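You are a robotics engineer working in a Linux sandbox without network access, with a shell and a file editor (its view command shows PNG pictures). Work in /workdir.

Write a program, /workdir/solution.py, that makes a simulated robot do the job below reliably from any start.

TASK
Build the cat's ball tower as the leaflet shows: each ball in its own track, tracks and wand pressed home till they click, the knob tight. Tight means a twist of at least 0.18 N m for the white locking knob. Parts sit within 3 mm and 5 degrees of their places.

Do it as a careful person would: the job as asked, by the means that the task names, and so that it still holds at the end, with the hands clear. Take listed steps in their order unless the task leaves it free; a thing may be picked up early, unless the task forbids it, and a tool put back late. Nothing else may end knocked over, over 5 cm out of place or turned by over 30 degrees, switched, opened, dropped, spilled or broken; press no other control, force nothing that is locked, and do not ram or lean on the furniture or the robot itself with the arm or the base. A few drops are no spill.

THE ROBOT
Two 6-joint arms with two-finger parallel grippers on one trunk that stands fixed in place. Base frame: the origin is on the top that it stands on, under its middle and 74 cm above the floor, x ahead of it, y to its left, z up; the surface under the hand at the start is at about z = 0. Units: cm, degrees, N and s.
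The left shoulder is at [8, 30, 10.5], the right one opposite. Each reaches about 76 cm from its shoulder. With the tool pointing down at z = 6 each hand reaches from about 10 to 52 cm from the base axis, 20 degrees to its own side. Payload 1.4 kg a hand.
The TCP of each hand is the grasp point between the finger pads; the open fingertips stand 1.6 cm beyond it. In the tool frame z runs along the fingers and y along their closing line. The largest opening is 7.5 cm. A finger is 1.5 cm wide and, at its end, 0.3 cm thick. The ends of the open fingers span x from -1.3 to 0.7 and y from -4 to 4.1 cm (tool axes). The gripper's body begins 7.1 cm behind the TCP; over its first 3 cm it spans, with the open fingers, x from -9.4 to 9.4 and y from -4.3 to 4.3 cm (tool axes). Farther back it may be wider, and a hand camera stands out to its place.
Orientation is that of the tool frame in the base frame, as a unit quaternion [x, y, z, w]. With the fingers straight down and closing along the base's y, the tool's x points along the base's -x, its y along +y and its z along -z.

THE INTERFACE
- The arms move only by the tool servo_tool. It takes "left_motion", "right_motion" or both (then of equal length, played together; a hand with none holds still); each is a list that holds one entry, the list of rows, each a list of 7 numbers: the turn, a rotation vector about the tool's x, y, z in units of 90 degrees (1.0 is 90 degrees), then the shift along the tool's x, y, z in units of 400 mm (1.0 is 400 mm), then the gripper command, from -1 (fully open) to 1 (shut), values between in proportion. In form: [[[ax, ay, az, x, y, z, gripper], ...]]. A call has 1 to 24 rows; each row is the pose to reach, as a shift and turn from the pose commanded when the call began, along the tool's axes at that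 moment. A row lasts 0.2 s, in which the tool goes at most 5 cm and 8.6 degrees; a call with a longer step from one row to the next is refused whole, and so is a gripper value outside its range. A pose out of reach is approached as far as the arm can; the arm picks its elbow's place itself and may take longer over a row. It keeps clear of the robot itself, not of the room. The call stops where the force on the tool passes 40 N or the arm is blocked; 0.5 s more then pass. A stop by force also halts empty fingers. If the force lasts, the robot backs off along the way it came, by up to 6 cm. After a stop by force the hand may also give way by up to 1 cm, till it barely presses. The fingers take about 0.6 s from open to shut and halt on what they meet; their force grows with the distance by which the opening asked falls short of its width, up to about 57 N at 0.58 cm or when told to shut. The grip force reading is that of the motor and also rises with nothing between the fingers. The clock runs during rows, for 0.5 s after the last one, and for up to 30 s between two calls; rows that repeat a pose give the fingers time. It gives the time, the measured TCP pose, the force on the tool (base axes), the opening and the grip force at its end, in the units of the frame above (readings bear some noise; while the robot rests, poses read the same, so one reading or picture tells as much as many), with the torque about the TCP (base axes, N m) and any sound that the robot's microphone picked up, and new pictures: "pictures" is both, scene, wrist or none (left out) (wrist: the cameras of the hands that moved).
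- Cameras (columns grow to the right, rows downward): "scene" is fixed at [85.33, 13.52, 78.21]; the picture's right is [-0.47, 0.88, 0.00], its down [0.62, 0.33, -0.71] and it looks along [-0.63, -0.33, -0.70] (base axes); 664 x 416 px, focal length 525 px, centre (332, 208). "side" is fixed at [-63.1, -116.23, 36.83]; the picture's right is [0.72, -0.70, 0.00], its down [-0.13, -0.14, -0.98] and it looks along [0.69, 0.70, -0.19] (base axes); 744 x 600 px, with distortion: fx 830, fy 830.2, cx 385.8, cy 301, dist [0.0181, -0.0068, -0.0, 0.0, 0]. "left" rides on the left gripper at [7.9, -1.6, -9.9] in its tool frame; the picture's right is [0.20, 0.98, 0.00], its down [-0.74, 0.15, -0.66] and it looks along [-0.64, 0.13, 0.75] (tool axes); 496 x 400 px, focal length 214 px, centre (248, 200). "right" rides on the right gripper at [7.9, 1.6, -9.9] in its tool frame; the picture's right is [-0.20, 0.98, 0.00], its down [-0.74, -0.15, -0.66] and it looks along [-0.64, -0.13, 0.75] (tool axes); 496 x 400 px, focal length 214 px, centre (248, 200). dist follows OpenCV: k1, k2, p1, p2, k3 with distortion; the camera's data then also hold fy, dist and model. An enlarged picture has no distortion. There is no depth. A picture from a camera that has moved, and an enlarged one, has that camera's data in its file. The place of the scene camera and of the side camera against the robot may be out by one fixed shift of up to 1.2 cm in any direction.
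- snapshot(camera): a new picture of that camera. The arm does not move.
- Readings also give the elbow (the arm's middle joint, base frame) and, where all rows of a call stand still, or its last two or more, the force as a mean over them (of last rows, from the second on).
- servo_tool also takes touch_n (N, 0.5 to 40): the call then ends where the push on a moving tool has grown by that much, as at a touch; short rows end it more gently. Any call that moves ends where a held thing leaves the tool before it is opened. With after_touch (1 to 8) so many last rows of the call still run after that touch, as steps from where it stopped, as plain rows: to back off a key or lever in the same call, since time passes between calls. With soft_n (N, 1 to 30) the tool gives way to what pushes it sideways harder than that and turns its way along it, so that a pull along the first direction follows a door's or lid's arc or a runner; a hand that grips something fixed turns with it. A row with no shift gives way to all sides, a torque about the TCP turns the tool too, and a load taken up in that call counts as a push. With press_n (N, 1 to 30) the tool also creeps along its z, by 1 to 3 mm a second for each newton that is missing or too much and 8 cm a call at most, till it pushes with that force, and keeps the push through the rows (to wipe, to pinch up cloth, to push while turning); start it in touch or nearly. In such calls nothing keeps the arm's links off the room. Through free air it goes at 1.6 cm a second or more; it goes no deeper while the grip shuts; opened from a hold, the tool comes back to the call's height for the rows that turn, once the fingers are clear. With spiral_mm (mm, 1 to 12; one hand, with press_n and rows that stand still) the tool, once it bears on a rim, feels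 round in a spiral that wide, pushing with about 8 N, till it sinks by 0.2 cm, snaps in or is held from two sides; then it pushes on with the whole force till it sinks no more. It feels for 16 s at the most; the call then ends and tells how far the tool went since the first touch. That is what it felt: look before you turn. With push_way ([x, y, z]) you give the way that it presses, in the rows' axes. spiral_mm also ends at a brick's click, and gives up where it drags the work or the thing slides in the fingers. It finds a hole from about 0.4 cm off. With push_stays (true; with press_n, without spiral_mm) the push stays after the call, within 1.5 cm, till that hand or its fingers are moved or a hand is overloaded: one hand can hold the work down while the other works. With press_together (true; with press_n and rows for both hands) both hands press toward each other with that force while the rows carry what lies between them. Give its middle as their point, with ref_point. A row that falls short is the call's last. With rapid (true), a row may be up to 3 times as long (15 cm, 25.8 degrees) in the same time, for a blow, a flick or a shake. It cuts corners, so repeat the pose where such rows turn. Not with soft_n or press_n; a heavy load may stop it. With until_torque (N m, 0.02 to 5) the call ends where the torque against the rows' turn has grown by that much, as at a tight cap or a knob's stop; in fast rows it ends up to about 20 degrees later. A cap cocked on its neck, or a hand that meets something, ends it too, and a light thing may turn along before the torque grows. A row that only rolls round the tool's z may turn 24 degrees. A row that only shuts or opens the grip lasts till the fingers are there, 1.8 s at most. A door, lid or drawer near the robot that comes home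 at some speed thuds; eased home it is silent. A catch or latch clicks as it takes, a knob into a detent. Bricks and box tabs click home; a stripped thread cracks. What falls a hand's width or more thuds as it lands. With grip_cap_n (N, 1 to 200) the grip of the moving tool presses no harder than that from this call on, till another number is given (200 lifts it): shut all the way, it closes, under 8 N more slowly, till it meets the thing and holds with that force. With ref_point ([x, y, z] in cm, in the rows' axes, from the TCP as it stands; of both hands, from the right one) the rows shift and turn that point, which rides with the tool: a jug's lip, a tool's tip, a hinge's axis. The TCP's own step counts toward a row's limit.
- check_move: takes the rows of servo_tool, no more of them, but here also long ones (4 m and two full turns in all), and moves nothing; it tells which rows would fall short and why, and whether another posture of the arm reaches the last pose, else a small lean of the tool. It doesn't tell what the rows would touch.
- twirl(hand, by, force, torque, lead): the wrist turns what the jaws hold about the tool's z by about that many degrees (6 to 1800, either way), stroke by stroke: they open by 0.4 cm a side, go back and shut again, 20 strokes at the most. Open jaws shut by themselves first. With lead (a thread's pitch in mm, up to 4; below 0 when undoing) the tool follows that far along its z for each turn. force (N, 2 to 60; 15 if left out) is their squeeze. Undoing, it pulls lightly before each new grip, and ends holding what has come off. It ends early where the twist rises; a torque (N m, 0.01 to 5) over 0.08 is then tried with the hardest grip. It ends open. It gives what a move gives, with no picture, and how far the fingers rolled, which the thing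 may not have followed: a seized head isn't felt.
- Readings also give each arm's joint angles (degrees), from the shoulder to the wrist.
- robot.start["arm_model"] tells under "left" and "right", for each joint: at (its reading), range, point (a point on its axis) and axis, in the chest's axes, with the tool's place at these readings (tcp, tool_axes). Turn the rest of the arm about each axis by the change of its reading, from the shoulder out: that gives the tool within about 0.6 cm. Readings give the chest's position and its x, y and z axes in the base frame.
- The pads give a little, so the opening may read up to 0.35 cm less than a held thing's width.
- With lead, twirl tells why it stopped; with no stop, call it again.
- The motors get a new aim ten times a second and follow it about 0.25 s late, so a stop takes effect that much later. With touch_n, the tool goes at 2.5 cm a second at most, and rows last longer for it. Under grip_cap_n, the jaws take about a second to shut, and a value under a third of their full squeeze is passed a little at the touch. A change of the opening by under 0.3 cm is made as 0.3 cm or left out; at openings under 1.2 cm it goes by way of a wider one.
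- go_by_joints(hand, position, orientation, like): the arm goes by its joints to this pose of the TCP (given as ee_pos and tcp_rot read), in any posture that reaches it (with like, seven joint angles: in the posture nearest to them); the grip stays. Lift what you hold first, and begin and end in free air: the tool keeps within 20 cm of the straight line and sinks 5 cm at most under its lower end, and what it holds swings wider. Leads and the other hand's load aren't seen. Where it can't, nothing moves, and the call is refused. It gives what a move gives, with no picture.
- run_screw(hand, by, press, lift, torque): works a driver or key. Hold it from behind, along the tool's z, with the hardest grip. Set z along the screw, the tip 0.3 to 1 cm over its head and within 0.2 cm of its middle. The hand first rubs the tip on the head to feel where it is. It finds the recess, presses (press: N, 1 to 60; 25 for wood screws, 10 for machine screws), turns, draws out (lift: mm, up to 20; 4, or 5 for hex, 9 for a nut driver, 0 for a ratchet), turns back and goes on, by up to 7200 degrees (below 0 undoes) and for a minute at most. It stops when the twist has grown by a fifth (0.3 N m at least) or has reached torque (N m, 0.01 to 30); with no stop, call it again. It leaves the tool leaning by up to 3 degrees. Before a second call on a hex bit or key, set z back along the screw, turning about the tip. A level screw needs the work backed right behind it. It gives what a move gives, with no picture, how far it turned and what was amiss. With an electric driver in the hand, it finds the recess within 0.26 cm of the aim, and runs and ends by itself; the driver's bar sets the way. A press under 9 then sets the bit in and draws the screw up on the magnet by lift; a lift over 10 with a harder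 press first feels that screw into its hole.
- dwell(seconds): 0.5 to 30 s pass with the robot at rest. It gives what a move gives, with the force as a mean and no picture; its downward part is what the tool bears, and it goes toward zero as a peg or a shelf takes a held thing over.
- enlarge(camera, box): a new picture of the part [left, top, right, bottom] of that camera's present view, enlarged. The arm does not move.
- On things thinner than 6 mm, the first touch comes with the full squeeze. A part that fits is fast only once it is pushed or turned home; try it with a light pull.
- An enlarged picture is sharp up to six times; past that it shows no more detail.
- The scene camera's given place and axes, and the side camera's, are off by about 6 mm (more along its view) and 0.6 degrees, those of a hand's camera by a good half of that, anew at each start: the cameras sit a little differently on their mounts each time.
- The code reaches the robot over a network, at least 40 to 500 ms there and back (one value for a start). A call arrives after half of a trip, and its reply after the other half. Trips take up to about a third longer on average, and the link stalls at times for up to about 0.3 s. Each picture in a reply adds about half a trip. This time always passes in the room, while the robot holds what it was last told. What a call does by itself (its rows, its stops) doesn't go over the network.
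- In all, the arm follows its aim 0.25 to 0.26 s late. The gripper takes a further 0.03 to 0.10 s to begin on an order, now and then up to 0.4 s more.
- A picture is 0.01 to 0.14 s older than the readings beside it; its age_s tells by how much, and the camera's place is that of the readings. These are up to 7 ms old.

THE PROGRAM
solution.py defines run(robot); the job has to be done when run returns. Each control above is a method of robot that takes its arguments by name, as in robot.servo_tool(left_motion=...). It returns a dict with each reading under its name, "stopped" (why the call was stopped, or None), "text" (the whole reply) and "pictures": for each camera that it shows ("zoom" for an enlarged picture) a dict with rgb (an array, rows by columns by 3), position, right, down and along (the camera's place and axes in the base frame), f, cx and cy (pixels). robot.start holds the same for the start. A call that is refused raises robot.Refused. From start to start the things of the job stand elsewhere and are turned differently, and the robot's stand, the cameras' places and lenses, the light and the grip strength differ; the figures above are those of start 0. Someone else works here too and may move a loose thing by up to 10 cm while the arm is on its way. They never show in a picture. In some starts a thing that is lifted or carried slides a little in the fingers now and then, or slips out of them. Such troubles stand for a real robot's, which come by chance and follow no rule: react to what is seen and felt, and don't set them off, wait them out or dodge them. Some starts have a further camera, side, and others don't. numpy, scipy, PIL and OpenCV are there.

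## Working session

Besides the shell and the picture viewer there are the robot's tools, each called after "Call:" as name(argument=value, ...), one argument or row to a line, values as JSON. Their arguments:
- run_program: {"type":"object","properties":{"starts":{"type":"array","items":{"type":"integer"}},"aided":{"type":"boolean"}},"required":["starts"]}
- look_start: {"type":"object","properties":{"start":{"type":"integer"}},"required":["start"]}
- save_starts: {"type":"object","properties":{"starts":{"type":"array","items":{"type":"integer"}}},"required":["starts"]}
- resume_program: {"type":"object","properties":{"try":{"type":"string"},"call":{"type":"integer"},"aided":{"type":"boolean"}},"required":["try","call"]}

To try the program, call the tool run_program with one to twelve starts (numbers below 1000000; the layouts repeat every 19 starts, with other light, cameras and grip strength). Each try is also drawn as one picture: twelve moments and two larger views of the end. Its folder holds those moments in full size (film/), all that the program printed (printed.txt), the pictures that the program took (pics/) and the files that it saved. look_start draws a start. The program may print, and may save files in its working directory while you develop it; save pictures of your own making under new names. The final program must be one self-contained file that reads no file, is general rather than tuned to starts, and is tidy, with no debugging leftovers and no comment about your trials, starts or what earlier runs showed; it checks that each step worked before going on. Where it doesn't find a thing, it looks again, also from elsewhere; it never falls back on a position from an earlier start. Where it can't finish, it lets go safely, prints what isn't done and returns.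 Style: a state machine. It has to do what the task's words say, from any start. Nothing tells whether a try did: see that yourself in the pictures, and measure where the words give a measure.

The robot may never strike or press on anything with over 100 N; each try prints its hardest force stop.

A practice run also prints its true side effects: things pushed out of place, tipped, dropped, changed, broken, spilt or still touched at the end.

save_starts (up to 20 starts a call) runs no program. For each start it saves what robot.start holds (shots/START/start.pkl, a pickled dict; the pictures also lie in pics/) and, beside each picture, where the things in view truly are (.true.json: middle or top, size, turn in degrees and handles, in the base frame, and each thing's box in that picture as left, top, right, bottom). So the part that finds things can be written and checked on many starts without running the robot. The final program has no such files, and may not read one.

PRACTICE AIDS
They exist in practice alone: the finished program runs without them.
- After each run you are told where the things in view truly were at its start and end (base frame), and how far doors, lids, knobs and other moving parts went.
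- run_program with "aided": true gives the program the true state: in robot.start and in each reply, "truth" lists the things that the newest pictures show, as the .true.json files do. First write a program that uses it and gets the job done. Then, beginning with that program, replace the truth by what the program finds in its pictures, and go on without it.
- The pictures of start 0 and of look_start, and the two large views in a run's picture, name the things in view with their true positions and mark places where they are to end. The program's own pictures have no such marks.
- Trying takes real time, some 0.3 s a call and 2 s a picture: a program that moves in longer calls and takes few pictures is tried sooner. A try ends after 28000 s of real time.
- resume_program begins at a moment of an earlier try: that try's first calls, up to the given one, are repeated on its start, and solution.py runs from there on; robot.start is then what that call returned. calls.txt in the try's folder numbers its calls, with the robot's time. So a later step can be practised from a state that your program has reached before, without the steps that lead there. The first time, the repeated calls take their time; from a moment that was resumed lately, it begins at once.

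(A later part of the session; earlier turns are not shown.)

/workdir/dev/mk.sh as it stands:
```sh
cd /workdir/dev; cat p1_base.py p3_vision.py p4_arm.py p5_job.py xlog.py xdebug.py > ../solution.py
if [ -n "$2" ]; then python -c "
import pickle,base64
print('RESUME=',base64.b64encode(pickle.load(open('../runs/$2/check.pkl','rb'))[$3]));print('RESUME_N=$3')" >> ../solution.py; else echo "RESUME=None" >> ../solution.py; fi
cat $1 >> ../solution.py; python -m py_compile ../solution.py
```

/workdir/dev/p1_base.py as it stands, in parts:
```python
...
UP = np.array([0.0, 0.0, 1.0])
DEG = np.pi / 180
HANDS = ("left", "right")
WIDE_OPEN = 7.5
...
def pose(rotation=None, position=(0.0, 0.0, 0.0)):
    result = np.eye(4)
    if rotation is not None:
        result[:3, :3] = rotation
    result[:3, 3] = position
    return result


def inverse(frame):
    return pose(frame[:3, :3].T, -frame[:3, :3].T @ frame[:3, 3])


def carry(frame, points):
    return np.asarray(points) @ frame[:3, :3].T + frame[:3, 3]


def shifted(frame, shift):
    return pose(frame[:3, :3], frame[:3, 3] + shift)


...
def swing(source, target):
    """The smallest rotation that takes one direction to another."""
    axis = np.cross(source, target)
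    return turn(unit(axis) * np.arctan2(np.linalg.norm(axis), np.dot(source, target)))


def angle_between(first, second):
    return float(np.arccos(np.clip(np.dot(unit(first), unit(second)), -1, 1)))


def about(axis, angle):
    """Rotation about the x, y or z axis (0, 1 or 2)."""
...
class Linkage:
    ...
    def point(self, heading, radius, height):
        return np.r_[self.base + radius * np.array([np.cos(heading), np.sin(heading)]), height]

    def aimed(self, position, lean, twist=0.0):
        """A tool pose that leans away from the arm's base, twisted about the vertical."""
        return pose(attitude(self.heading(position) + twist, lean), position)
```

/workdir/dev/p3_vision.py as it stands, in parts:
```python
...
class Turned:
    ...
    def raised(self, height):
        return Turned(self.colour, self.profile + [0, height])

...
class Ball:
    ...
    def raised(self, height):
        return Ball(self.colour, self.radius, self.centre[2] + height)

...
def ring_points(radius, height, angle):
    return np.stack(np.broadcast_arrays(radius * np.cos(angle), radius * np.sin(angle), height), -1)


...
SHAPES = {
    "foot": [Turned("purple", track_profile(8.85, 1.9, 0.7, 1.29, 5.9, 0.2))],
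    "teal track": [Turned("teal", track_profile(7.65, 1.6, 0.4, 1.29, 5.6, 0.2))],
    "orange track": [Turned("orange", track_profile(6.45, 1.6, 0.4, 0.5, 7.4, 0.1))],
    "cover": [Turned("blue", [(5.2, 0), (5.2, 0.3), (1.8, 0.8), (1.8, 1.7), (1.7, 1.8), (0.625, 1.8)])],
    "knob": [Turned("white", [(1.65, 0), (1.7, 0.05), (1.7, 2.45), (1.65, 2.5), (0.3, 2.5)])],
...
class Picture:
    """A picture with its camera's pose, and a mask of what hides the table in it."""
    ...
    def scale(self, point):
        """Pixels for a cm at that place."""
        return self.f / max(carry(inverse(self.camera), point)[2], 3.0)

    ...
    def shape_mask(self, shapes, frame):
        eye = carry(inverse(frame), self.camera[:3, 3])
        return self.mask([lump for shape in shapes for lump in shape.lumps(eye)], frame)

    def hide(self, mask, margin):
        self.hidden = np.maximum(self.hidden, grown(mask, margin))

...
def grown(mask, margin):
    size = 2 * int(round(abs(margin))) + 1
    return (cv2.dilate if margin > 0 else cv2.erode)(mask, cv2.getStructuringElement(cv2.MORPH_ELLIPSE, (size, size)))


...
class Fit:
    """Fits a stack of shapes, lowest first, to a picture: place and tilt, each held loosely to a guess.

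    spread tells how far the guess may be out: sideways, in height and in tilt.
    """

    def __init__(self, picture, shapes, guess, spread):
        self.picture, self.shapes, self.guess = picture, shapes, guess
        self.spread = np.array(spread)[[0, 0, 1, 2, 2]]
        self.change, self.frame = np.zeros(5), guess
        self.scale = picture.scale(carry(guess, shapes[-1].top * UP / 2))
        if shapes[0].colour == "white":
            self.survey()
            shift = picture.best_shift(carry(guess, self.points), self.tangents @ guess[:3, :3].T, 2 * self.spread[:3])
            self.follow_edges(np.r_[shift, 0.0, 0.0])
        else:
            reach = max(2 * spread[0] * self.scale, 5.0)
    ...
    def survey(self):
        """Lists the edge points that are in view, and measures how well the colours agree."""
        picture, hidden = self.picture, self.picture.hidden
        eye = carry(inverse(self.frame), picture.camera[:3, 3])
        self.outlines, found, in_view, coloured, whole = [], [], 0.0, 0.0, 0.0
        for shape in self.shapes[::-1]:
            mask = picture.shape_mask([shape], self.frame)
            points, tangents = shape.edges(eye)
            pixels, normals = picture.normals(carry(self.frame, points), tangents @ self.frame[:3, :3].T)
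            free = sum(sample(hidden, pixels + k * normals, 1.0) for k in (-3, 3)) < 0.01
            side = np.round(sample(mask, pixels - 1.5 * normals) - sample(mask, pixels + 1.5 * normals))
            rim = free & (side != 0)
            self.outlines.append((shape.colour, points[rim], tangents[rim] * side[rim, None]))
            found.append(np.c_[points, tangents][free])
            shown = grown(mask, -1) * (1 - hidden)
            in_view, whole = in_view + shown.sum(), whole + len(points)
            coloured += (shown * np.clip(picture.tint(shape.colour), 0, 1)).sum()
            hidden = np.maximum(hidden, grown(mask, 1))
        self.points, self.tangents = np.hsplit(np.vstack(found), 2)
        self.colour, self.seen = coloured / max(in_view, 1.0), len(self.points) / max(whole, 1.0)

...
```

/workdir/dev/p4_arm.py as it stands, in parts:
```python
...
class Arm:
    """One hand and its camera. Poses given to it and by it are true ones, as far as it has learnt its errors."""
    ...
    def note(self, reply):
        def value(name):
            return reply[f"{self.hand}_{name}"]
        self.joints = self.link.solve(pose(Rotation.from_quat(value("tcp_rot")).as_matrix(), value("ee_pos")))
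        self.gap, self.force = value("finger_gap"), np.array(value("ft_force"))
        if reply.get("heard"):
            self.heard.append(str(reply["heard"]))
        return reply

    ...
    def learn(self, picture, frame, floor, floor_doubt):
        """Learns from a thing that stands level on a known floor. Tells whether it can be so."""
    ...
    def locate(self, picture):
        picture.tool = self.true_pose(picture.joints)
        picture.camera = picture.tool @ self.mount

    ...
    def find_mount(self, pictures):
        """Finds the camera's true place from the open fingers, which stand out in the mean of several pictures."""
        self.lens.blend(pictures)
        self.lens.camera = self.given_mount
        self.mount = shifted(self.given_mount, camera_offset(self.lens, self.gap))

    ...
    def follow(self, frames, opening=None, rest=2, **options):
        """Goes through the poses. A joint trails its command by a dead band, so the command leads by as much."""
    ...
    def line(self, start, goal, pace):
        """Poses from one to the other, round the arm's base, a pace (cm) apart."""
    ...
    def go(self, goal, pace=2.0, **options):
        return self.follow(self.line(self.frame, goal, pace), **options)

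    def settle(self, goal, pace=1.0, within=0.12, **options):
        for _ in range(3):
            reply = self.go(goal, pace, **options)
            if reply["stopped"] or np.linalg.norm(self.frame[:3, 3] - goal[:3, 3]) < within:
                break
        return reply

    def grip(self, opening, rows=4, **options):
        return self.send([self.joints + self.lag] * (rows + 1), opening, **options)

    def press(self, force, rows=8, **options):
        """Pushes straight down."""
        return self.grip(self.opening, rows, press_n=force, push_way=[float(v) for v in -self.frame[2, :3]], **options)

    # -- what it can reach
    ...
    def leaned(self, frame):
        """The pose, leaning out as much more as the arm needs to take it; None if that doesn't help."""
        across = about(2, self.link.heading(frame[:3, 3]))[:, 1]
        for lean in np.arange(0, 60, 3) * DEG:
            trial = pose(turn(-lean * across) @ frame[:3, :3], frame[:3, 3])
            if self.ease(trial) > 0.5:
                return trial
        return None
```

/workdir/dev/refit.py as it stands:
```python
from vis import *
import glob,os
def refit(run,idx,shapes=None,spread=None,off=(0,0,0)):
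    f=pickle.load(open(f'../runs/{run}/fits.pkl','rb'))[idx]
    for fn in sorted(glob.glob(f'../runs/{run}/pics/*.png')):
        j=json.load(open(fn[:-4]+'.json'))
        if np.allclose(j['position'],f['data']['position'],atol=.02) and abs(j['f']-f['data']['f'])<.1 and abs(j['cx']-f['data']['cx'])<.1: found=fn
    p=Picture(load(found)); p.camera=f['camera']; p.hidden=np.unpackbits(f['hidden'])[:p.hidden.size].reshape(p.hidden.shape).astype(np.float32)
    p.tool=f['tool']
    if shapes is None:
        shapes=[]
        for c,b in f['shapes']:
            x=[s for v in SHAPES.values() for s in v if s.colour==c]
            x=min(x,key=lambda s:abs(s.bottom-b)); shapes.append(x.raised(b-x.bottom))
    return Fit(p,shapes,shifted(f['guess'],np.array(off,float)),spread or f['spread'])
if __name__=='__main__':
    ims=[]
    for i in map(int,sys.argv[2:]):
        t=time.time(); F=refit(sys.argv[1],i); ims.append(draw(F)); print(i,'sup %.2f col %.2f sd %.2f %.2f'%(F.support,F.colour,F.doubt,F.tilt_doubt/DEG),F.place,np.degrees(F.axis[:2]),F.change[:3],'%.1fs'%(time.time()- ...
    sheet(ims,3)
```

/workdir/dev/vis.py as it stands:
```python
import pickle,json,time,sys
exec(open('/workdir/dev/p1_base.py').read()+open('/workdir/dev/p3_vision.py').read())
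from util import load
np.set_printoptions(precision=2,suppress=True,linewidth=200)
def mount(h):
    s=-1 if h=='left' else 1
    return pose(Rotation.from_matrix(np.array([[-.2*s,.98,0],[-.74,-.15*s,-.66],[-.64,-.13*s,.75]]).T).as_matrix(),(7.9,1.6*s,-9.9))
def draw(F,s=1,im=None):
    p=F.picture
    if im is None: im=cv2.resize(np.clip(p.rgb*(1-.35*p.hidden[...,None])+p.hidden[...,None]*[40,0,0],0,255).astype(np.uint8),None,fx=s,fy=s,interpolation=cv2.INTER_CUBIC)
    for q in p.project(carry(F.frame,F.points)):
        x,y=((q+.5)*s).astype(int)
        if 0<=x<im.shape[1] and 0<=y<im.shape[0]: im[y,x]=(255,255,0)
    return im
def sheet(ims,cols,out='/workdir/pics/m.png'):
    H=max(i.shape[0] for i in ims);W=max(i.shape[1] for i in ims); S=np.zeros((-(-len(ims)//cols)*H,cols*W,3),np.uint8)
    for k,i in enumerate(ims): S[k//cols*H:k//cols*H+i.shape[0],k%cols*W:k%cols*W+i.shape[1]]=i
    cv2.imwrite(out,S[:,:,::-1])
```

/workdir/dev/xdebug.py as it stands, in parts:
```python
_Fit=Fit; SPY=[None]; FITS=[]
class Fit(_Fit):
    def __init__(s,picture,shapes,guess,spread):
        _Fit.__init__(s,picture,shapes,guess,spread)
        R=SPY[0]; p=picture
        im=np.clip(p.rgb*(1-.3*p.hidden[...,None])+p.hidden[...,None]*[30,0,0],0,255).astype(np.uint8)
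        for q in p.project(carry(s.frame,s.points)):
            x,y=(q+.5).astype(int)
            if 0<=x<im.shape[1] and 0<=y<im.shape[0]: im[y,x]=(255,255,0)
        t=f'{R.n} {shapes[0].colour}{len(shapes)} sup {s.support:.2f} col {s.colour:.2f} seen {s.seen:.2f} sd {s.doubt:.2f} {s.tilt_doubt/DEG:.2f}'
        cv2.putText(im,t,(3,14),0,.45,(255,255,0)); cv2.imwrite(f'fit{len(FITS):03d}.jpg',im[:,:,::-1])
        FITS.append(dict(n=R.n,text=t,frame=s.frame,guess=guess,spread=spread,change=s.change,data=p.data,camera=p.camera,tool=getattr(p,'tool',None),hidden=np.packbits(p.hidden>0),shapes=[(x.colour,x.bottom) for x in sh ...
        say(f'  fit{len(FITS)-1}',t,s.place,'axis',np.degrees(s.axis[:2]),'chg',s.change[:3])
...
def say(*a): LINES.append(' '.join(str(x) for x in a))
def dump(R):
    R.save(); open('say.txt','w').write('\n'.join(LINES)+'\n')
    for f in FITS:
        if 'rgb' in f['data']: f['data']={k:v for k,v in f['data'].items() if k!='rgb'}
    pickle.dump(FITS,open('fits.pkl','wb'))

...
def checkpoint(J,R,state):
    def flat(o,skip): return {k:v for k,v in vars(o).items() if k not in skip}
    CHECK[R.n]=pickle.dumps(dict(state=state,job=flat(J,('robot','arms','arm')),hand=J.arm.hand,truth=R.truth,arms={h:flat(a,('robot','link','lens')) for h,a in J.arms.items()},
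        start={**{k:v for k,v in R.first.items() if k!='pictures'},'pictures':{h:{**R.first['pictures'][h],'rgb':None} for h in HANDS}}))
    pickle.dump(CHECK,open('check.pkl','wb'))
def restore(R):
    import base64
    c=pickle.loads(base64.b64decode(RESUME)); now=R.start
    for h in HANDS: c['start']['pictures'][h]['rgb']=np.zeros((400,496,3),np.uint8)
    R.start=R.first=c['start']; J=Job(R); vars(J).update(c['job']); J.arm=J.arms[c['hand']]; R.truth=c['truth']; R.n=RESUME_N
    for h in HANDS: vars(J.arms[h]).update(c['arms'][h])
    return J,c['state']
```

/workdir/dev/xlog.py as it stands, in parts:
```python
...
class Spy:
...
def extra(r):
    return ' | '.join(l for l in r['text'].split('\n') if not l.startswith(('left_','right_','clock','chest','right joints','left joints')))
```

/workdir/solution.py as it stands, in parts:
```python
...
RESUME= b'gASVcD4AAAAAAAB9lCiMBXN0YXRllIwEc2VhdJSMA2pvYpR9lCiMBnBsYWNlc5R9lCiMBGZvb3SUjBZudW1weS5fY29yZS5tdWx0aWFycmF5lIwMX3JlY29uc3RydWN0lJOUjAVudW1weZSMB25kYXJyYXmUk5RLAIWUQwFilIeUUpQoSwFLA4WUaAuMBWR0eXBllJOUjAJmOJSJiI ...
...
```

```bash
cd /workdir/dev; python - <<'E'
s=open('p3_vision.py').read()
s=s.replace('''    """Fits a stack of shapes, lowest first, to a picture: place and tilt, each held loosely to a guess.

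    spread tells how far the guess may be out: sideways, in height and in tilt.
    """

    def __init__(self, picture, shapes, guess, spread):
        self.picture, self.shapes, self.guess = picture, shapes, guess''','''    """Fits a stack of shapes, lowest first, to a picture: place and tilt, each held loosely to a guess.

    spread tells how far the guess may be out: sideways, in height and in tilt.
    riders are shapes that sit loosely on the stack: they only hide a part of it.
    """

    def __init__(self, picture, shapes, guess, spread, riders=()):
        self.picture, self.shapes, self.guess, self.riders = picture, shapes, guess, riders''')
s=s.replace('''        picture, hidden = self.picture, self.picture.hidden
''','''        picture = self.picture
        hidden = np.maximum(picture.hidden, grown(picture.shape_mask(self.riders, self.frame), 1 + 0.15 * self.scale))
''')
open('p3_vision.py','w').write(s)

s=open('p4_arm.py').read()
s=s.replace('''    def press(self, force, rows=8, **options):
        """Pushes straight down."""
        return self.grip(self.opening, rows, press_n=force, push_way=[float(v) for v in -self.frame[2, :3]], **options)
''','''    def pushing(self, force):
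        """Options for a call that pushes straight down."""
        return {"press_n": force, "push_way": [float(v) for v in -self.frame[2, :3]]}

    def press(self, force, rows=8):
        return self.grip(self.opening, rows, **self.pushing(force))

    def orbit(self, centre, angle, step):
        """Poses that turn the hand about the vertical through the centre."""
        start = shifted(self.frame, -centre)
        return [shifted(pose(about(2, part)) @ start, centre) for part in np.linspace(0, angle, 2 + int(abs(angle) / step))[1:]]

    def rise(self, height):
        return self.settle(self.leaned(shifted(self.frame, height * UP)), 1.0, 0.8)
''')
s=s.replace('''        self.gap, self.force = value("finger_gap"), np.array(value("ft_force"))
''','''        self.gap, self.force, self.moment = value("finger_gap"), np.array(value("ft_force")), np.array(value("moment"))
''')
s=s.replace('''as the arm needs to take it; None if that doesn't help."""''','''as the arm needs to take it; unchanged if that doesn't help."""''')
s=s.replace('''                return trial
        return None''','''                return trial
        return frame''')
open('p4_arm.py','w').write(s)

s=open('xdebug.py').read()
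s=s.replace('''    def __init__(s,picture,shapes,guess,spread):
        _Fit.__init__(s,picture,shapes,guess,spread)''','''    def __init__(s,picture,shapes,guess,spread,riders=()):
        _Fit.__init__(s,picture,shapes,guess,spread,riders)''').replace("shapes=[(x.colour,x.bottom) for x in shapes]","shapes=[(x.colour,x.bottom) for x in shapes],riders=[(x.colour,x.bottom) for x in riders]")
open('xdebug.py','w').write(s)
s=open('refit.py').read()
s=s.replace('''    if shapes is None:
        shapes=[]
        for c,b in f['shapes']:
            x=[s for v in SHAPES.values() for s in v if s.colour==c]
            x=min(x,key=lambda s:abs(s.bottom-b)); shapes.append(x.raised(b-x.bottom))
    return Fit(p,shapes,shifted(f['guess'],np.array(off,float)),spread or f['spread'])''','''    def mk(l):
        out=[]
        for k,(c,b) in enumerate(l):
            x=[s for v in SHAPES.values() for s in v if s.colour==c]
            x=x[sum(cc==c for cc,_ in l[:k])]; out.append(x.raised(b-x.bottom))
        return out
    return Fit(p,shapes or mk(f['shapes']),shifted(f['guess'],np.array(off,float)),spread or f['spread'],mk(f.get('riders',[])))''')
open('refit.py','w').write(s)
E
cat > p5_job.py <<'E'


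# ---------------------------------------------------------------- the parts

# pad: the point in the tool frame that takes the part's axis at 'height'. width: what the fingers meet there.
# level: the height of the part's underside in the finished tower. lean: how far the hand may lean, in degrees.
# aim: how closely the part is centred over its seat. state: the state that puts it there.
Part = namedtuple("Part", "pad height width squeeze level lean aim state")
PARTS = {
    "yellow ball": Part((-0.15, 0, 0.8), 1.75, 3.5, 30, 0.7, 36, 0.3, "lay_ball"),
    "teal track": Part((-0.2, 0, 0.4), 3.2, 4.2, 60, 4.9, 30, 0.12, "press_track"),
    "pink ball": Part((-0.15, 0, 0.8), 1.75, 3.5, 30, 5.3, 36, 0.3, "lay_ball"),
    "orange track": Part((-0.2, 0, 0.4), 3.2, 4.2, 60, 9.5, 30, 0.12, "press_track"),
    "green ball": Part((-0.15, 0, 0.8), 1.75, 3.5, 30, 9.9, 36, 0.3, "lay_ball"),
    "cover": Part((-0.1, 0, 1.0), 1.45, 3.6, 40, 14.1, 36, 0.12, "lay_cover"),
    "knob": Part((-0.15, 0, 0.6), 1.9, 3.4, 60, 15.9, 40, 0.08, "start_knob"),
    "wand": Part((-0.25, 0, 0.4), 7.8, 2.4, 60, 17.4, 55, 0.08, "plug_wand"),
}
CHANNELS = {"yellow ball": 6.8, "pink ball": 5.6, "green ball": 4.4}
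TABLE = ((8.0, 44.5), (-74.0, 66.0))
TRAY_FLOOR = 0.4
LOOSE_TOP = 9.8
TIGHT = 0.18

HAND_POINTS = np.array([(x, side * y, z) for side in (-1, 1) for x, y, z in (
    (0.6, 3.0, 1.5), (-0.6, 3.0, 1.3), (0.6, 4.2, -1.5), (-3.0, 3.3, -1.5), (0.7, 5.4, -5.0), (-5.0, 3.5, -4.0), (-9.0, 4.3, -7.0),
    (1.5, 4.3, -7.1), (-3.5, 0.0, -7.1), (1.5, 0.0, -7.1), (5.5, 2.5, -8.0), (9.4, 3.5, -7.5), (9.4, 0.0, -7.5), (10.0, 2.5, -12.0))])


class Trouble(Exception):
    """A step did not work. It names the state that deals with it."""

    def __init__(self, reason, state):
        super().__init__(reason)
        self.state = state


def cage(shapes, frame, margin=0.0):
    """Points round the shapes at their top and bottom."""
    angles = np.arange(16) * np.pi / 8
    rings = []
    for shape in shapes:
        tiers = [(shape.radius, shape.bottom), (shape.radius, shape.top)] if isinstance(shape, Ball) else shape.profile
        rings += [ring_points(radius + margin, height + k * margin / 2, angles) for radius, height in tiers for k in (-1, 1)]
    return carry(frame, np.vstack(rings))


def collides(points, shapes, place, margin):
    radius, height = np.hypot(*(points[:, :2] - place[:2]).T), points[:, 2] - place[2]
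    tiers = np.vstack([[(shape.radius, shape.top)] if isinstance(shape, Ball) else shape.profile for shape in shapes])
    return bool(((radius[:, None] < tiers[:, 0] + margin) & (height[:, None] < tiers[:, 1] + min(margin, 1.2))).any())


# ---------------------------------------------------------------- the job

class Job:
    def __init__(self, robot):
        self.robot = robot
        self.arms = {hand: Arm(robot, hand) for hand in HANDS}
        self.arm = self.arms["right"]
        self.places, self.hints, self.built = {}, {}, []
        self.name = self.held = self.origin = None
        self.lean = self.twist = 0.0
        self.setbacks = 0
        self.free_twists = []

    def run(self):
        state = "survey"
        while state != "done":
            state = self.step(state)

    def step(self, state):
        try:
            return getattr(self, state)()
        except (Trouble, self.robot.Refused) as trouble:
            print(f"{state}: {trouble}")
            self.setbacks += 1
            if state == "give_up":
                return "done"
            return getattr(trouble, "state", "let_go") if self.setbacks <= 14 else "give_up"

    # -- the scene

    def shapes(self, name):
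        """A thing's shapes; the foot carries all that is built on it but the balls."""
        if name != "foot":
            return SHAPES[name]
        return SHAPES[name] + [shape.raised(PARTS[part].level) for part in self.built if part not in CHANNELS for shape in SHAPES[part]]

    def top(self, name):
        return max(shape.top for shape in self.shapes(name))

    def floor(self, name):
        return {"foot": 0.0, "wand": TRAY_FLOOR + 0.3}.get(name, TRAY_FLOOR)

    def missing(self):
        in_hand = [self.name] if self.held is not None else []
        return [name for name in ("foot", *PARTS) if name not in (*self.places, *self.built, *in_hand)]

    def lose(self, name):
        self.hints[name] = [self.places.pop(name)]
        return Trouble(f"the {name} is not where it was", "search")

    def look(self, arm, points=None):
        """A picture in which what the hand holds counts as hiding the rest."""
        picture = arm.look(points)
        if self.held is not None and arm is self.arm:
            self.hide_part(picture, picture.tool @ self.held, 0.4)
        return picture

    def hide_part(self, picture, frame, margin):
        picture.hide(picture.shape_mask(SHAPES[self.name], frame), margin * picture.scale(frame[:3, 3]))

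    def seek(self, picture, name, near=None, within=0.0):
        """Scores and rough places for the thing, from its colour alone, best first."""
        area = TABLE if near is None else [(middle - within, middle + within) for middle in near[:2]]
        shape = [shape for shape in self.shapes(name) if name != "foot" or shape.radius > 6][-1]
        return search(picture, shape, self.floor(name), area)

    def measure(self, arm, picture, name, rough, spread=None):
        """The thing's place from its edges, or None. Large things also show the arm its errors."""
        shapes = self.shapes(name)
        large = shapes[0].radius > 5
        fit = Fit(picture, shapes[:3], pose(None, rough), spread or ((1.0, 0.7, 2 * DEG) if large else (1.0, 0.3, 0.3 * DEG)), shapes[3:])
        sure = fit.support > 0.55 if name == "knob" else fit.support > 0.3 and fit.colour > 0.55
        if not sure or fit.doubt > 0.2:
            return None
        seen = inverse(picture.camera) @ fit.frame
        if large and spread is None and fit.tilt_doubt < 0.45 * DEG:
            arm.learn(picture, fit.frame, self.floor(name), 0.08 if name == "foot" else 0.2)
        height = self.top(name) if name == "foot" else PARTS[name].height
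        return carry(picture.camera @ seen, height * UP) - height * UP

    def sight(self, arm, name, guess):
        """The thing's place from an enlarged picture of where it is thought to be, or None."""
        picture = self.look(arm, cage(self.shapes(name), pose(None, guess), 1.5))
        score, rough = self.seek(picture, name, guess, 2.0)[0]
        place = self.measure(arm, picture, name, rough) if score > 0.3 and name != "knob" else None
        return self.measure(arm, picture, name, guess) if place is None else place

    def compare(self, frame):
        """Measures the part, thought to be at that pose, and the tower. Gives its true pose, or None if it isn't there."""
        arm, name, foot = self.arm, self.name, self.places["foot"]
        tower, part = self.shapes("foot"), cage(SHAPES[name], frame, 0.8)
        picture = arm.look(np.vstack([part, cage(tower[max(min(len(tower) - 2, 2), 0):], pose(None, foot), 0.6)]))
        close = arm.look(part) if name in ("knob", "wand") else picture
        fit = Fit(close, SHAPES[name], frame, (0.4, 0.4, 0.1 * DEG if name in CHANNELS else 2 * DEG))
        seen = inverse(close.tool) @ fit.frame
        self.hide_part(picture, fit.frame, 0.2)
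        place = self.measure(arm, picture, "foot", foot, (0.8, 0.12, 0.25 * DEG) if "track" in name else None)
        if place is None:
            raise self.lose("foot")
        self.places["foot"] = place
        return picture.tool @ seen if fit.support > 0.25 else None

    def inspect(self):
        """Measures the held part and the tower. Gives the part's offset from its seat."""
        self.check_hold()
        frame = self.compare(self.arm.frame @ self.held)
        if frame is None:
            raise Trouble(f"the {self.name} is not seen in the fingers", "let_go")
        self.held = inverse(self.arm.frame) @ frame
        return frame[:3, 3] - self.seat(self.arm, self.name)

    def holding(self):
        return -0.55 < self.arm.gap - PARTS[self.name].width < 0.25

    def check_hold(self):
        if not self.holding():
            raise Trouble(f"the {self.name} is not in the fingers", "let_go")

    # -- getting about

    def envelope(self, arm, frame):
        points = HAND_POINTS
        if self.held is not None and arm is self.arm:
            points = np.vstack([points, cage(SHAPES[self.name], self.held)[::2], self.held[:3, 3]])
        return carry(frame, points)

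    def obstructed(self, points, margin, spare=()):
        return any(collides(points, self.shapes(name), place, margin) for name, place in self.places.items() if name not in spare)

    def over_tower(self, points):
        """Whether the points clear the tower, even if it has been pushed a good way."""
        if "foot" in self.places:
            return not collides(points, self.shapes("foot"), self.places["foot"], 8.0)
        return points[:, 2].min() > self.top("foot") + 1.2

    def travel(self, arm, goal, **options):
        """Up, over everything, and down to the goal."""
        start = arm.frame
        if np.linalg.norm(start[:2, 3] - goal[:2, 3]) < 2.5 and angle_between(start[:3, 2], goal[:3, 2]) < 12 * DEG:
            return arm.go(goal, 1.5, **options)
        for height in max(start[2, 3], goal[2, 3]) + np.arange(0, 30, 1.5):
            tops = [arm.leaned(shifted(frame, (height - frame[2, 3]) * UP)) for frame in (start, goal)]
            across = arm.line(*tops, 2.5)
            swept = np.vstack([self.envelope(arm, frame) for frame in [tops[0], *across]])
            if swept[:, 2].min() > LOOSE_TOP + 0.8 and self.over_tower(swept):
                across = [arm.leaned(frame) for frame in across]
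                return arm.follow(arm.line(start, tops[0], 1.8) + across + arm.line(tops[1], goal, 1.8), **options)
        raise Trouble("there is no clear way for the hand", "give_up")

    def lookout(self, arm, heading, radius):
        """A pose to look from, clear of all things."""
        frame = arm.link.aimed(arm.link.point(heading, radius, 16.5), 4 * DEG)
        while not (self.envelope(arm, frame)[:, 2].min() > LOOSE_TOP + 0.8 and self.over_tower(self.envelope(arm, frame))):
            frame = shifted(frame, UP)
        return arm.leaned(frame)

    def park(self, arm):
        goal = self.lookout(arm, (70 if arm.hand == "left" else -70) * DEG, 25)
        if np.linalg.norm(arm.frame[:3, 3] - goal[:3, 3]) > 4:
            self.travel(arm, goal)

    def make_room(self, arm):
        for other in self.arms.values():
            if other is not arm:
                self.park(other)

    # -- planning

    def hold_pose(self, arm, name, place, lean, twist=0.0):
        """The tool's pose when it holds the part upright with its underside at that place."""
        part = PARTS[name]
        return arm.link.aimed(place + part.height * UP, lean, twist) @ pose(None, -np.array(part.pad))

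    def seat(self, arm, name):
        """Where the part's underside is to end. A ball goes to the near side of its channel if there is room for the hand."""
        foot = self.places["foot"]
        side = np.pi if arm.link.radius(foot) > 27 else 0.0
        return foot + PARTS[name].level * UP + ring_points(CHANNELS.get(name, 0.0), 0.0, arm.link.heading(foot) + side)

    def upright_at(self, place):
        """The tool's pose that holds the part upright at that place, as it now sits in the fingers."""
        rotation = self.hold_pose(self.arm, self.name, place, self.lean, self.twist)[:3, :3]
        if self.name not in CHANNELS:
            rotation = swing(rotation @ self.held[:3, 2], UP) @ rotation
        return pose(rotation, place - rotation @ self.held[:3, 3])

    def over_seat(self, lift):
        return self.upright_at(self.seat(self.arm, self.name) + lift * UP)

    def approach_height(self, name):
        """How far over its grip the hand is clear of the part."""
        return self.top(name) - PARTS[name].height + 2.2

    def entry_height(self, name):
        """How far over its seat the part first touches the tower."""
        return 1.2 if name in CHANNELS else self.top("foot") - PARTS[name].level

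    def plan(self, name):
        """Hand, lean and twist that suit both the place where the part lies and its seat."""
        options = []
        for arm in self.arms.values():
            for lean in np.arange(0, PARTS[name].lean + 1, 2) * DEG:
                seated = self.hold_pose(arm, name, self.seat(arm, name), lean)
                ease = min(arm.ease(seated), arm.ease(shifted(seated, (self.entry_height(name) + 1.0) * UP)))
                for twist in np.radians([0, 25, -25, 50, -50]) if ease > -3 else []:
                    grasp = self.hold_pose(arm, name, self.places[name], lean, twist)
                    points = carry(grasp, HAND_POINTS)
                    if points[:, 2][HAND_POINTS[:, 2] < -5].min() > 2.2 and not self.obstructed(points, 0.6, [name]):
                        both = min(ease, arm.ease(grasp), arm.ease(shifted(grasp, self.approach_height(name) * UP)))
                        far = arm.link.radius(self.places[name]) + arm.link.radius(self.places["foot"])
                        options.append((min(both, 4.0) * 3 - (lean + abs(twist) / 2) / DEG / 4 - far / 8, both, arm.hand, lean, twist))
                        if both > 0:
                            break
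        return max(options, default=None)

    def sweep(self, arm, lean):
        """The least and the most twist with which the hand can hold the knob on its stud."""
        limits = []
        for sign in (-1, 1):
            twist = 0.0
            while twist < 52 * DEG and all(
                    arm.ease(self.hold_pose(arm, "knob", self.seat(arm, "knob") + lift * UP, lean, sign * (twist + 5 * DEG))) > 2
                    for lift in (0.0, 1.5)):
                twist += 5 * DEG
            limits.append(sign * twist)
        return limits

    # -- states: finding things

    def survey(self):
        """Both hands look over the table from five sides, and learn their errors from the large parts."""
        sightings = {}
        for arm in self.arms.values():
            sign, pictures = (1 if arm.hand == "left" else -1), []
            for heading in sign * np.radians([-56, -28, 0, 28, 56]):
                self.travel(arm, self.lookout(arm, heading, 23))
                pictures.append(self.robot.snapshot(camera=arm.hand)["pictures"][arm.hand])
            arm.find_mount([Picture(data) for data in (*pictures, self.robot.start["pictures"][arm.hand])])
            self.park(arm)
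            pictures = [arm.picture(data) for data in pictures]
            for name in sorted(self.missing(), key=lambda name: -SHAPES[name][0].radius):
                for picture in pictures:
                    arm.locate(picture)
                    score, rough = self.seek(picture, name)[0]
                    distance = np.linalg.norm(rough - picture.camera[:3, 3])
                    if score > 0.35 and distance < 55:
                        place = None if name == "knob" else self.measure(arm, picture, name, rough)
                        sightings.setdefault(name, []).append((place is not None, score - distance / 100, tuple(rough if place is None else place)))
        for name, found in sightings.items():
            found.sort(reverse=True)
            self.hints[name] = [np.array(place) for _, _, place in found[:4]]
            if found[0][0]:
                self.places[name] = self.hints[name][0]
        return "search"

    def viewpoints(self):
        """Hands, headings and radii to look from: at the hints first, then all over the table."""
        for name in self.missing():
            for hint in self.hints.get(name, []):
                if name in self.missing():
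                    arm = min(self.arms.values(), key=lambda arm: arm.link.radius(hint))
                    yield arm, arm.link.heading(hint), np.clip(arm.link.radius(hint) - 4, 22, 40)
        for arm in self.arms.values():
            sign = 1 if arm.hand == "left" else -1
            for radius, order in ((22, -1), (35, 1)):
                for heading in order * sign * np.radians([-70, -42, -14, 14, 42, 70]):
                    yield arm, heading, radius

    def search(self):
        for arm, heading, radius in self.viewpoints():
            if not self.missing():
                break
            self.make_room(arm)
            self.travel(arm, self.lookout(arm, heading, radius))
            picture = self.look(arm)
            for name in self.missing():
                for score, rough in self.seek(picture, name):
                    if name not in self.places and score > 0.35 and np.linalg.norm(rough - picture.camera[:3, 3]) < 45:
                        place = self.sight(arm, name, rough)
                        if place is not None:
                            self.places[name] = place
        for name in {"foot", self.name} & set(self.missing()):
            raise Trouble(f"the {name} can't be found", "give_up")
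        return "choose" if self.held is None else "carry_over"

    # -- states: fetching a part

    def choose(self):
        self.name = next((name for name in PARTS if name not in self.built), None)
        if self.name is None:
            return "finish"
        if {"foot", self.name} & set(self.missing()):
            return "search"
        plan = self.plan(self.name)
        if plan is None:
            raise Trouble(f"no hand can bring the {self.name} to the tower", "give_up")
        _, _, hand, self.lean, self.twist = plan
        self.arm = self.arms[hand]
        self.make_room(self.arm)
        return "approach"

    def approach(self):
        """Comes down over the part in stages, looking at each."""
        arm, name = self.arm, self.name
        opening = min(PARTS[name].width + 2.6, WIDE_OPEN)
        clear = self.approach_height(name)
        for lift, tolerance in ((clear + 3, 2.5), (clear, 0.8), (0.0, 0.6)):
            last = self.places[name]
            goal = shifted(self.hold_pose(arm, name, last, self.lean, self.twist), lift * UP)
            if lift > clear:
                self.travel(arm, arm.leaned(goal), opening=opening)
            else:
                arm.settle(goal, 0.8, 0.2)
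            place = self.sight(arm, name, last)
            if place is None:
                arm.rise(clear + 3 - lift)
                raise self.lose(name)
            self.places[name] = place
            if np.linalg.norm(place[:2] - last[:2]) > tolerance:
                arm.rise(clear + 3 - lift)
                raise Trouble(f"the {name} has moved", "choose")
        return "grasp"

    def grasp(self):
        arm, name, part = self.arm, self.name, PARTS[self.name]
        self.origin = self.places.pop(name)
        self.take(self.origin)
        arm.go(shifted(arm.frame, 2.5 * UP), 0.7)
        self.check_hold()
        self.twist = self.sweep(arm, self.lean)[1] if name == "knob" else 0.0
        return "carry_over"

    def take(self, place):
        """Shuts the fingers on the part, which stands between them at that place."""
        arm, part = self.arm, PARTS[self.name]
        goal = self.hold_pose(arm, self.name, place, self.lean, self.twist)
        if np.linalg.norm(goal[:3, 3] - arm.frame[:3, 3]) > 0.15:
            arm.settle(goal, 0.5, 0.15)
        self.held = inverse(arm.frame) @ pose(None, place)
        self.held[1, 3] -= carry(self.held, part.height * UP)[1]
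        arm.grip(0.0, 6, grip_cap_n=part.squeeze)
        self.check_hold()

    def carry_over(self):
        arm = self.arm
        self.make_room(arm)
        self.travel(arm, arm.leaned(self.over_seat(self.top("foot") + 2.0 - PARTS[self.name].level)))
        if np.hypot(*self.inspect()[:2]) > 2.5:
            raise Trouble(f"the {self.name} is not yet over its seat", "carry_over")
        return "align"

    def align(self):
        entry = self.entry_height(self.name)
        for lift in (1.0, 0.5, 0.35, 0.35, 0.35, 0.35):
            self.arm.settle(self.over_seat(entry + lift), 0.5, 0.1)
            if np.hypot(*self.inspect()[:2]) < PARTS[self.name].aim and lift < 1:
                break
        return PARTS[self.name].state

    # -- states: putting it in

    def lower(self, lift, pace):
        """Lowers the part towards that height over its seat, and tells how far over it it has stayed."""
        self.arm.heard.clear()
        self.arm.go(self.over_seat(lift), pace)
        self.check_hold()
        return carry(self.arm.frame, self.held[:3, 3])[2] - self.seat(self.arm, self.name)[2]

    def retry(self, reason):
        """Lifts the part off the tower again."""
        self.arm.settle(self.over_seat(self.entry_height(self.name) + 0.8), 0.4, 0.3)
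        return Trouble(reason, "align")

    def click(self, forces):
        """Presses harder and harder till it clicks, then takes the push off."""
        for force in forces:
            if not self.arm.heard:
                self.arm.press(force)
        self.arm.press(1, 12)
        return any("snap" in sound or "click" in sound for sound in self.arm.heard)

    def lay_ball(self):
        self.lower(0.4, 0.5)
        return "release"

    def press_track(self):
        if self.lower(0.05, 0.3) > 0.75:
            raise self.retry(f"the {self.name} rests on the peg")
        if not self.click((12, 18, 24, 30)):
            raise self.retry(f"the {self.name} did not click")
        return "release"

    def lay_cover(self):
        if self.lower(0.05, 0.3) > 1.2:
            raise self.retry("the cover rests on the stud")
        self.arm.press(2)
        return "release"

    def peck(self, lift, sunk):
        """Sets the part down lightly until it drops into its seat's mouth, below the height 'sunk'."""
        entry = self.entry_height(self.name)
        for _ in range(8):
            self.lower(lift, 0.15)
            if self.inspect()[2] < sunk:
                return
            self.arm.settle(self.over_seat(entry + 0.3), 0.3, 0.1)
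            for _ in range(3):
                if np.hypot(*self.inspect()[:2]) < PARTS[self.name].aim:
                    break
                self.arm.settle(self.over_seat(entry + 0.25), 0.3, 0.1)
        raise self.retry(f"the {self.name} does not find its seat")

    def start_knob(self):
        arm = self.arm
        self.peck(0.55, 0.87)
        self.stroke()
        offset = self.inspect()
        if offset[2] > 0.82 or np.hypot(*offset[:2]) > 0.25:
            raise self.retry("the knob has not taken the thread")
        self.built_turns = 0
        return "regrip_knob"

    def stroke(self):
        """Turns the knob clockwise as far as the hand can. Tells whether it met a stop."""
        arm = self.arm
        frames = arm.orbit(carry(arm.frame, self.held[:3, 3]), self.sweep(arm, self.lean)[0] - self.twist, 5.5 * DEG)
        stopped = arm.follow(frames, until_torque=0.15, **arm.pushing(2))["stopped"]
        if not stopped:
            self.free_twists.append(arm.moment[2])
        return bool(stopped)

    def regrip_knob(self):
        arm = self.arm
        frame = arm.frame @ self.held
        arm.grip(PARTS["knob"].width + 1.5)
        self.held = None
        self.lean = next((lean for lean in np.radians(range(16, 41, 2)) if np.ptp(self.sweep(arm, lean)) > 95 * DEG), self.lean)
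        self.twist = self.sweep(arm, self.lean)[1]
        place = np.r_[self.places["foot"][:2], frame[2, 3]]
        arm.go(self.hold_pose(arm, "knob", place, self.lean, self.twist), 3.0)
        frame = self.compare(pose(None, place))
        if frame is None or np.linalg.norm(frame[:2, 3] - self.places["foot"][:2]) > 0.4:
            raise Trouble("the knob is not on its stud", "let_go")
        self.take(frame[:3, 3])
        return "screw_knob" if frame[2, 3] - self.seat(arm, "knob")[2] > 0.0 or True else "tighten_knob"

    def screw_knob(self):
        if len(self.free_twists) > 32:
            raise Trouble("the knob does not get tight", "give_up")
        if self.stroke():
            self.regrip_knob()
            return "tighten_knob"
        return "regrip_knob"

    def tighten_knob(self):
        """Turns on in small steps, holding the tower down, till the twist stays well over what is asked."""
        arm, free = self.arm, np.median(self.free_twists)
        arm.press(8)
        twists = []
        for _ in range(int(np.ptp(self.sweep(arm, self.lean)) / (3 * DEG))):
            arm.follow(arm.orbit(carry(arm.frame, self.held[:3, 3]), -3 * DEG, 3 * DEG))
            twists.append(arm.moment[2] - free)
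            if len(twists) > 1 and min(twists[-2:]) > 2 * TIGHT:
                print(f"The knob is tight, with about {twists[-1]:.2f} N m.")
                arm.follow(arm.orbit(carry(arm.frame, self.held[:3, 3]), 2 * DEG, 3 * DEG))
                arm.press(1, 12)
                return "release"
        arm.press(1, 12)
        return "regrip_knob"

    def plug_wand(self):
        self.peck(0.45, 0.8)
        if not self.click((8, 14, 20, 26)):
            raise self.retry("the wand did not click")
        return "release"

    def release(self):
        arm = self.arm
        self.origin = carry(arm.frame, self.held[:3, 3])
        arm.grip(PARTS[self.name].width + (0.8 if self.name in CHANNELS else 1.5))
        self.held = None
        arm.rise(self.approach_height(self.name) + 1)
        return "verify"

    def verify(self):
        arm, name = self.arm, self.name
        seat = self.seat(arm, name)
        if name in CHANNELS:
            foot = self.places["foot"]
            picture = self.look(arm, cage(self.shapes("foot")[-1:], pose(None, foot), 1.0))
            score, place = search(picture, SHAPES[name][0], seat[2], [(middle - 9, middle + 9) for middle in foot[:2]])[0]
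            right = score > 0.35 and abs(np.linalg.norm(place[:2] - foot[:2]) - CHANNELS[name]) < 1.2
        else:
            frame = self.compare(pose(None, seat))
            right = (frame is not None and np.linalg.norm(frame[:3, 3] - self.seat(arm, name)) < 0.4
                     and angle_between(frame[:3, 2], UP) < 4 * DEG)
        if not right:
            self.hints[name] = [self.origin]
            raise Trouble(f"the {name} is not in its place", "search")
        self.built.append(name)
        return "choose"

    # -- states: ending

    def let_go(self):
        """Sets down what the hand still holds, and goes clear."""
        arm, name = self.arm, self.name
        if self.held is not None:
            self.hints[name] = [carry(arm.frame, self.held[:3, 3])]
            if self.holding():
                self.travel(arm, arm.leaned(self.upright_at(self.origin + 3 * UP)))
                arm.go(self.upright_at(self.origin - 0.5 * UP), 0.3, touch_n=6)
                self.hints[name] = [self.origin]
            arm.grip(min(PARTS[name].width + 1.5, WIDE_OPEN))
            self.held = None
        arm.rise(4.0)
        return "choose"

    def finish(self):
        for arm in self.arms.values():
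            self.park(arm)
        print("The ball tower is built.")
        return "done"

    def give_up(self):
        print("Not done:", ", ".join(name for name in PARTS if name not in self.built))
        self.let_go()
        for arm in self.arms.values():
            self.park(arm)
        return "done"


def run(robot):
    Job(robot).run()
E
cat > xcommon.py <<'E'

def T(n):
    l=[t for k,t in R.truth.items() if n in k and ('tray' not in k)]
    return l[0] if l else dict(centre=[0,0,0],tilt=0,yaw=0)
def tr(*ns): return [(n,T(n)['centre'],T(n).get('tilt'),T(n).get('yaw')) for n in ns]
def show(tag,r,*ns):
    a=J.arm; P=a.frame@J.held if J.held is not None else a.frame
    say(R.n,tag,P[:3,3]-(J.seat(a,J.name) if 'foot' in J.places and J.name else 0),np.degrees(P[:2,2]),'F',a.force,'M',a.moment,'gap',a.gap,extra(r),tr(*ns))
_send=Arm.send
def send(s,*a,**k):
    r=_send(s,*a,**k)
    if extra(r).strip() or 'press_n' in k or R.tag in('tighten_knob','plug_wand'): show('   call '+str({x:y for x,y in k.items() if x!='push_way'}),r,*([J.name.split()[0]] if J.name else []),'foot')
    return r
Arm.send=send
_insp=Job.inspect
def insp(s):
    o=_insp(s); say('   offset',o,tr(s.name.split()[0],'foot')); return o
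Job.inspect=insp
_print=print
def print(*a): _print(R.n,*a); say('!!',R.n,*a)
def loop(s,until=None):
    while s!='done' and s!=until:
        say(R.n,'STATE',s,J.name,J.arm.hand,'%.0f %.0f'%(J.lean/DEG,J.twist/DEG),'t',R.state['clock']); R.tag=s; checkpoint(J,R,s)
        s=J.step(s)
def run(robot):
    global R,J
    R=Spy(robot); SPY[0]=R
    try:
        J,s=restore(R) if RESUME else (Job(R),'survey')
        main(s)
    finally: dump(R)
def main(s): loop(s)
E
sh mk.sh xcommon.py 009_start9 185
```

```text
(no output)
```

Call:
resume_program(
  try="009_start9",
  call=185,
  aided=true,
)

```text
start 9: the program ran to its end; ended at 1982 s after 912 calls; force stops 0; side effects: none; picture: runs/016_start9/film.png
truly, at the start (base frame, cm): purple track foot middle [24.4, 17.8, 3.0], turned 33.0 degrees; yellow track ball middle [18.7, -15.8, 2.2], turned -82.0 degrees; pink track ball middle [19.8, -23.8, 2.2], turned -82.0 degrees; green track ball middle [17.6, -7.9, 2.2], turned -82.0 degrees; blue track cover middle [38.8, 52.0, 1.3], turned -92.0 degrees; teal track middle [25.7, 43.1, 3.2], turned -92.0 degrees; orange track middle [31.3, -9.0, 4.1], turned -82.0 degrees; white locking knob middle [28.7, -22.5, 1.7], turned -82.0 degrees; red teaser wand middle [38.2, -21.7, 5.2], turned -82.0 degrees; ball tower leaflet middle [57.2, 15.7, 13.3], turned -91.0 degrees; white track tray middle [30.8, 46.3, 0.6], turned -92.0 degrees; grey ball tray middle [28.1, -14.5, 0.9], turned -82.0 degrees; purple t-shirt middle [59.2, 63.8, 4.4], its own corners (two of the hem, then the upper outer ends) [[49.8, 63.0, 0.3], [60.2, 65.6, 0.2], [51.1, 50.9, 1.2], [52.3, 69.7, 0.1]], the middle of its top edge [70.2, 60.6, 0.5], 12% lying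 open; test frame middle [25.0, 37.8, -26.7], turned -90.0 degrees; red memory module middle [19.5, 19.7, -26.4], turned -90.0 degrees; red memory module middle [19.5, 15.7, -26.4], turned -90.0 degrees
truly, at the end (base frame, cm): purple track foot middle [24.2, 18.0, 3.0], turned 22.0 degrees; yellow track ball middle [29.0, 13.3, 2.5], turned -53.0 degrees; pink track ball middle [21.5, 13.2, 7.1], turned 1.0 degrees; green track ball middle [27.6, 15.1, 11.7], turned -65.0 degrees; blue track cover middle [24.2, 18.0, 15.0], turned -176.0 degrees; teal track middle [24.2, 18.0, 7.7], turned -172.0 degrees; orange track middle [24.2, 18.0, 13.2], turned -71.0 degrees; white locking knob middle [24.2, 18.0, 17.2], turned -22.0 degrees; red teaser wand middle [38.0, -20.6, 5.6], turned -83.0 degrees; white track tray middle [30.8, 46.3, 0.6], turned -92.0 degrees
398 The knob is tight, with about 0.55 N m.
420 carry_over: the foot is not where it was
468 carry_over: the foot is not where it was
516 carry_over: the foot is not where it was
564 carry_over: the foot is not where it was
610 carry_over: the foot is not where it was
658 carry_over: the foot is not where it was
706 carry_over: the foot is not where it was
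752 carry_over: the foot is not where it was
800 carry_over: the foot is not where it was
848 carry_over: the foot is not where it was
896 carry_over: the foot is not where it was
942 carry_over: the foot is not where it was
990 carry_over: the foot is not where it was
1038 carry_over: the foot is not where it was
1086 carry_over: the foot is not where it was
1086 Not done: wand
```

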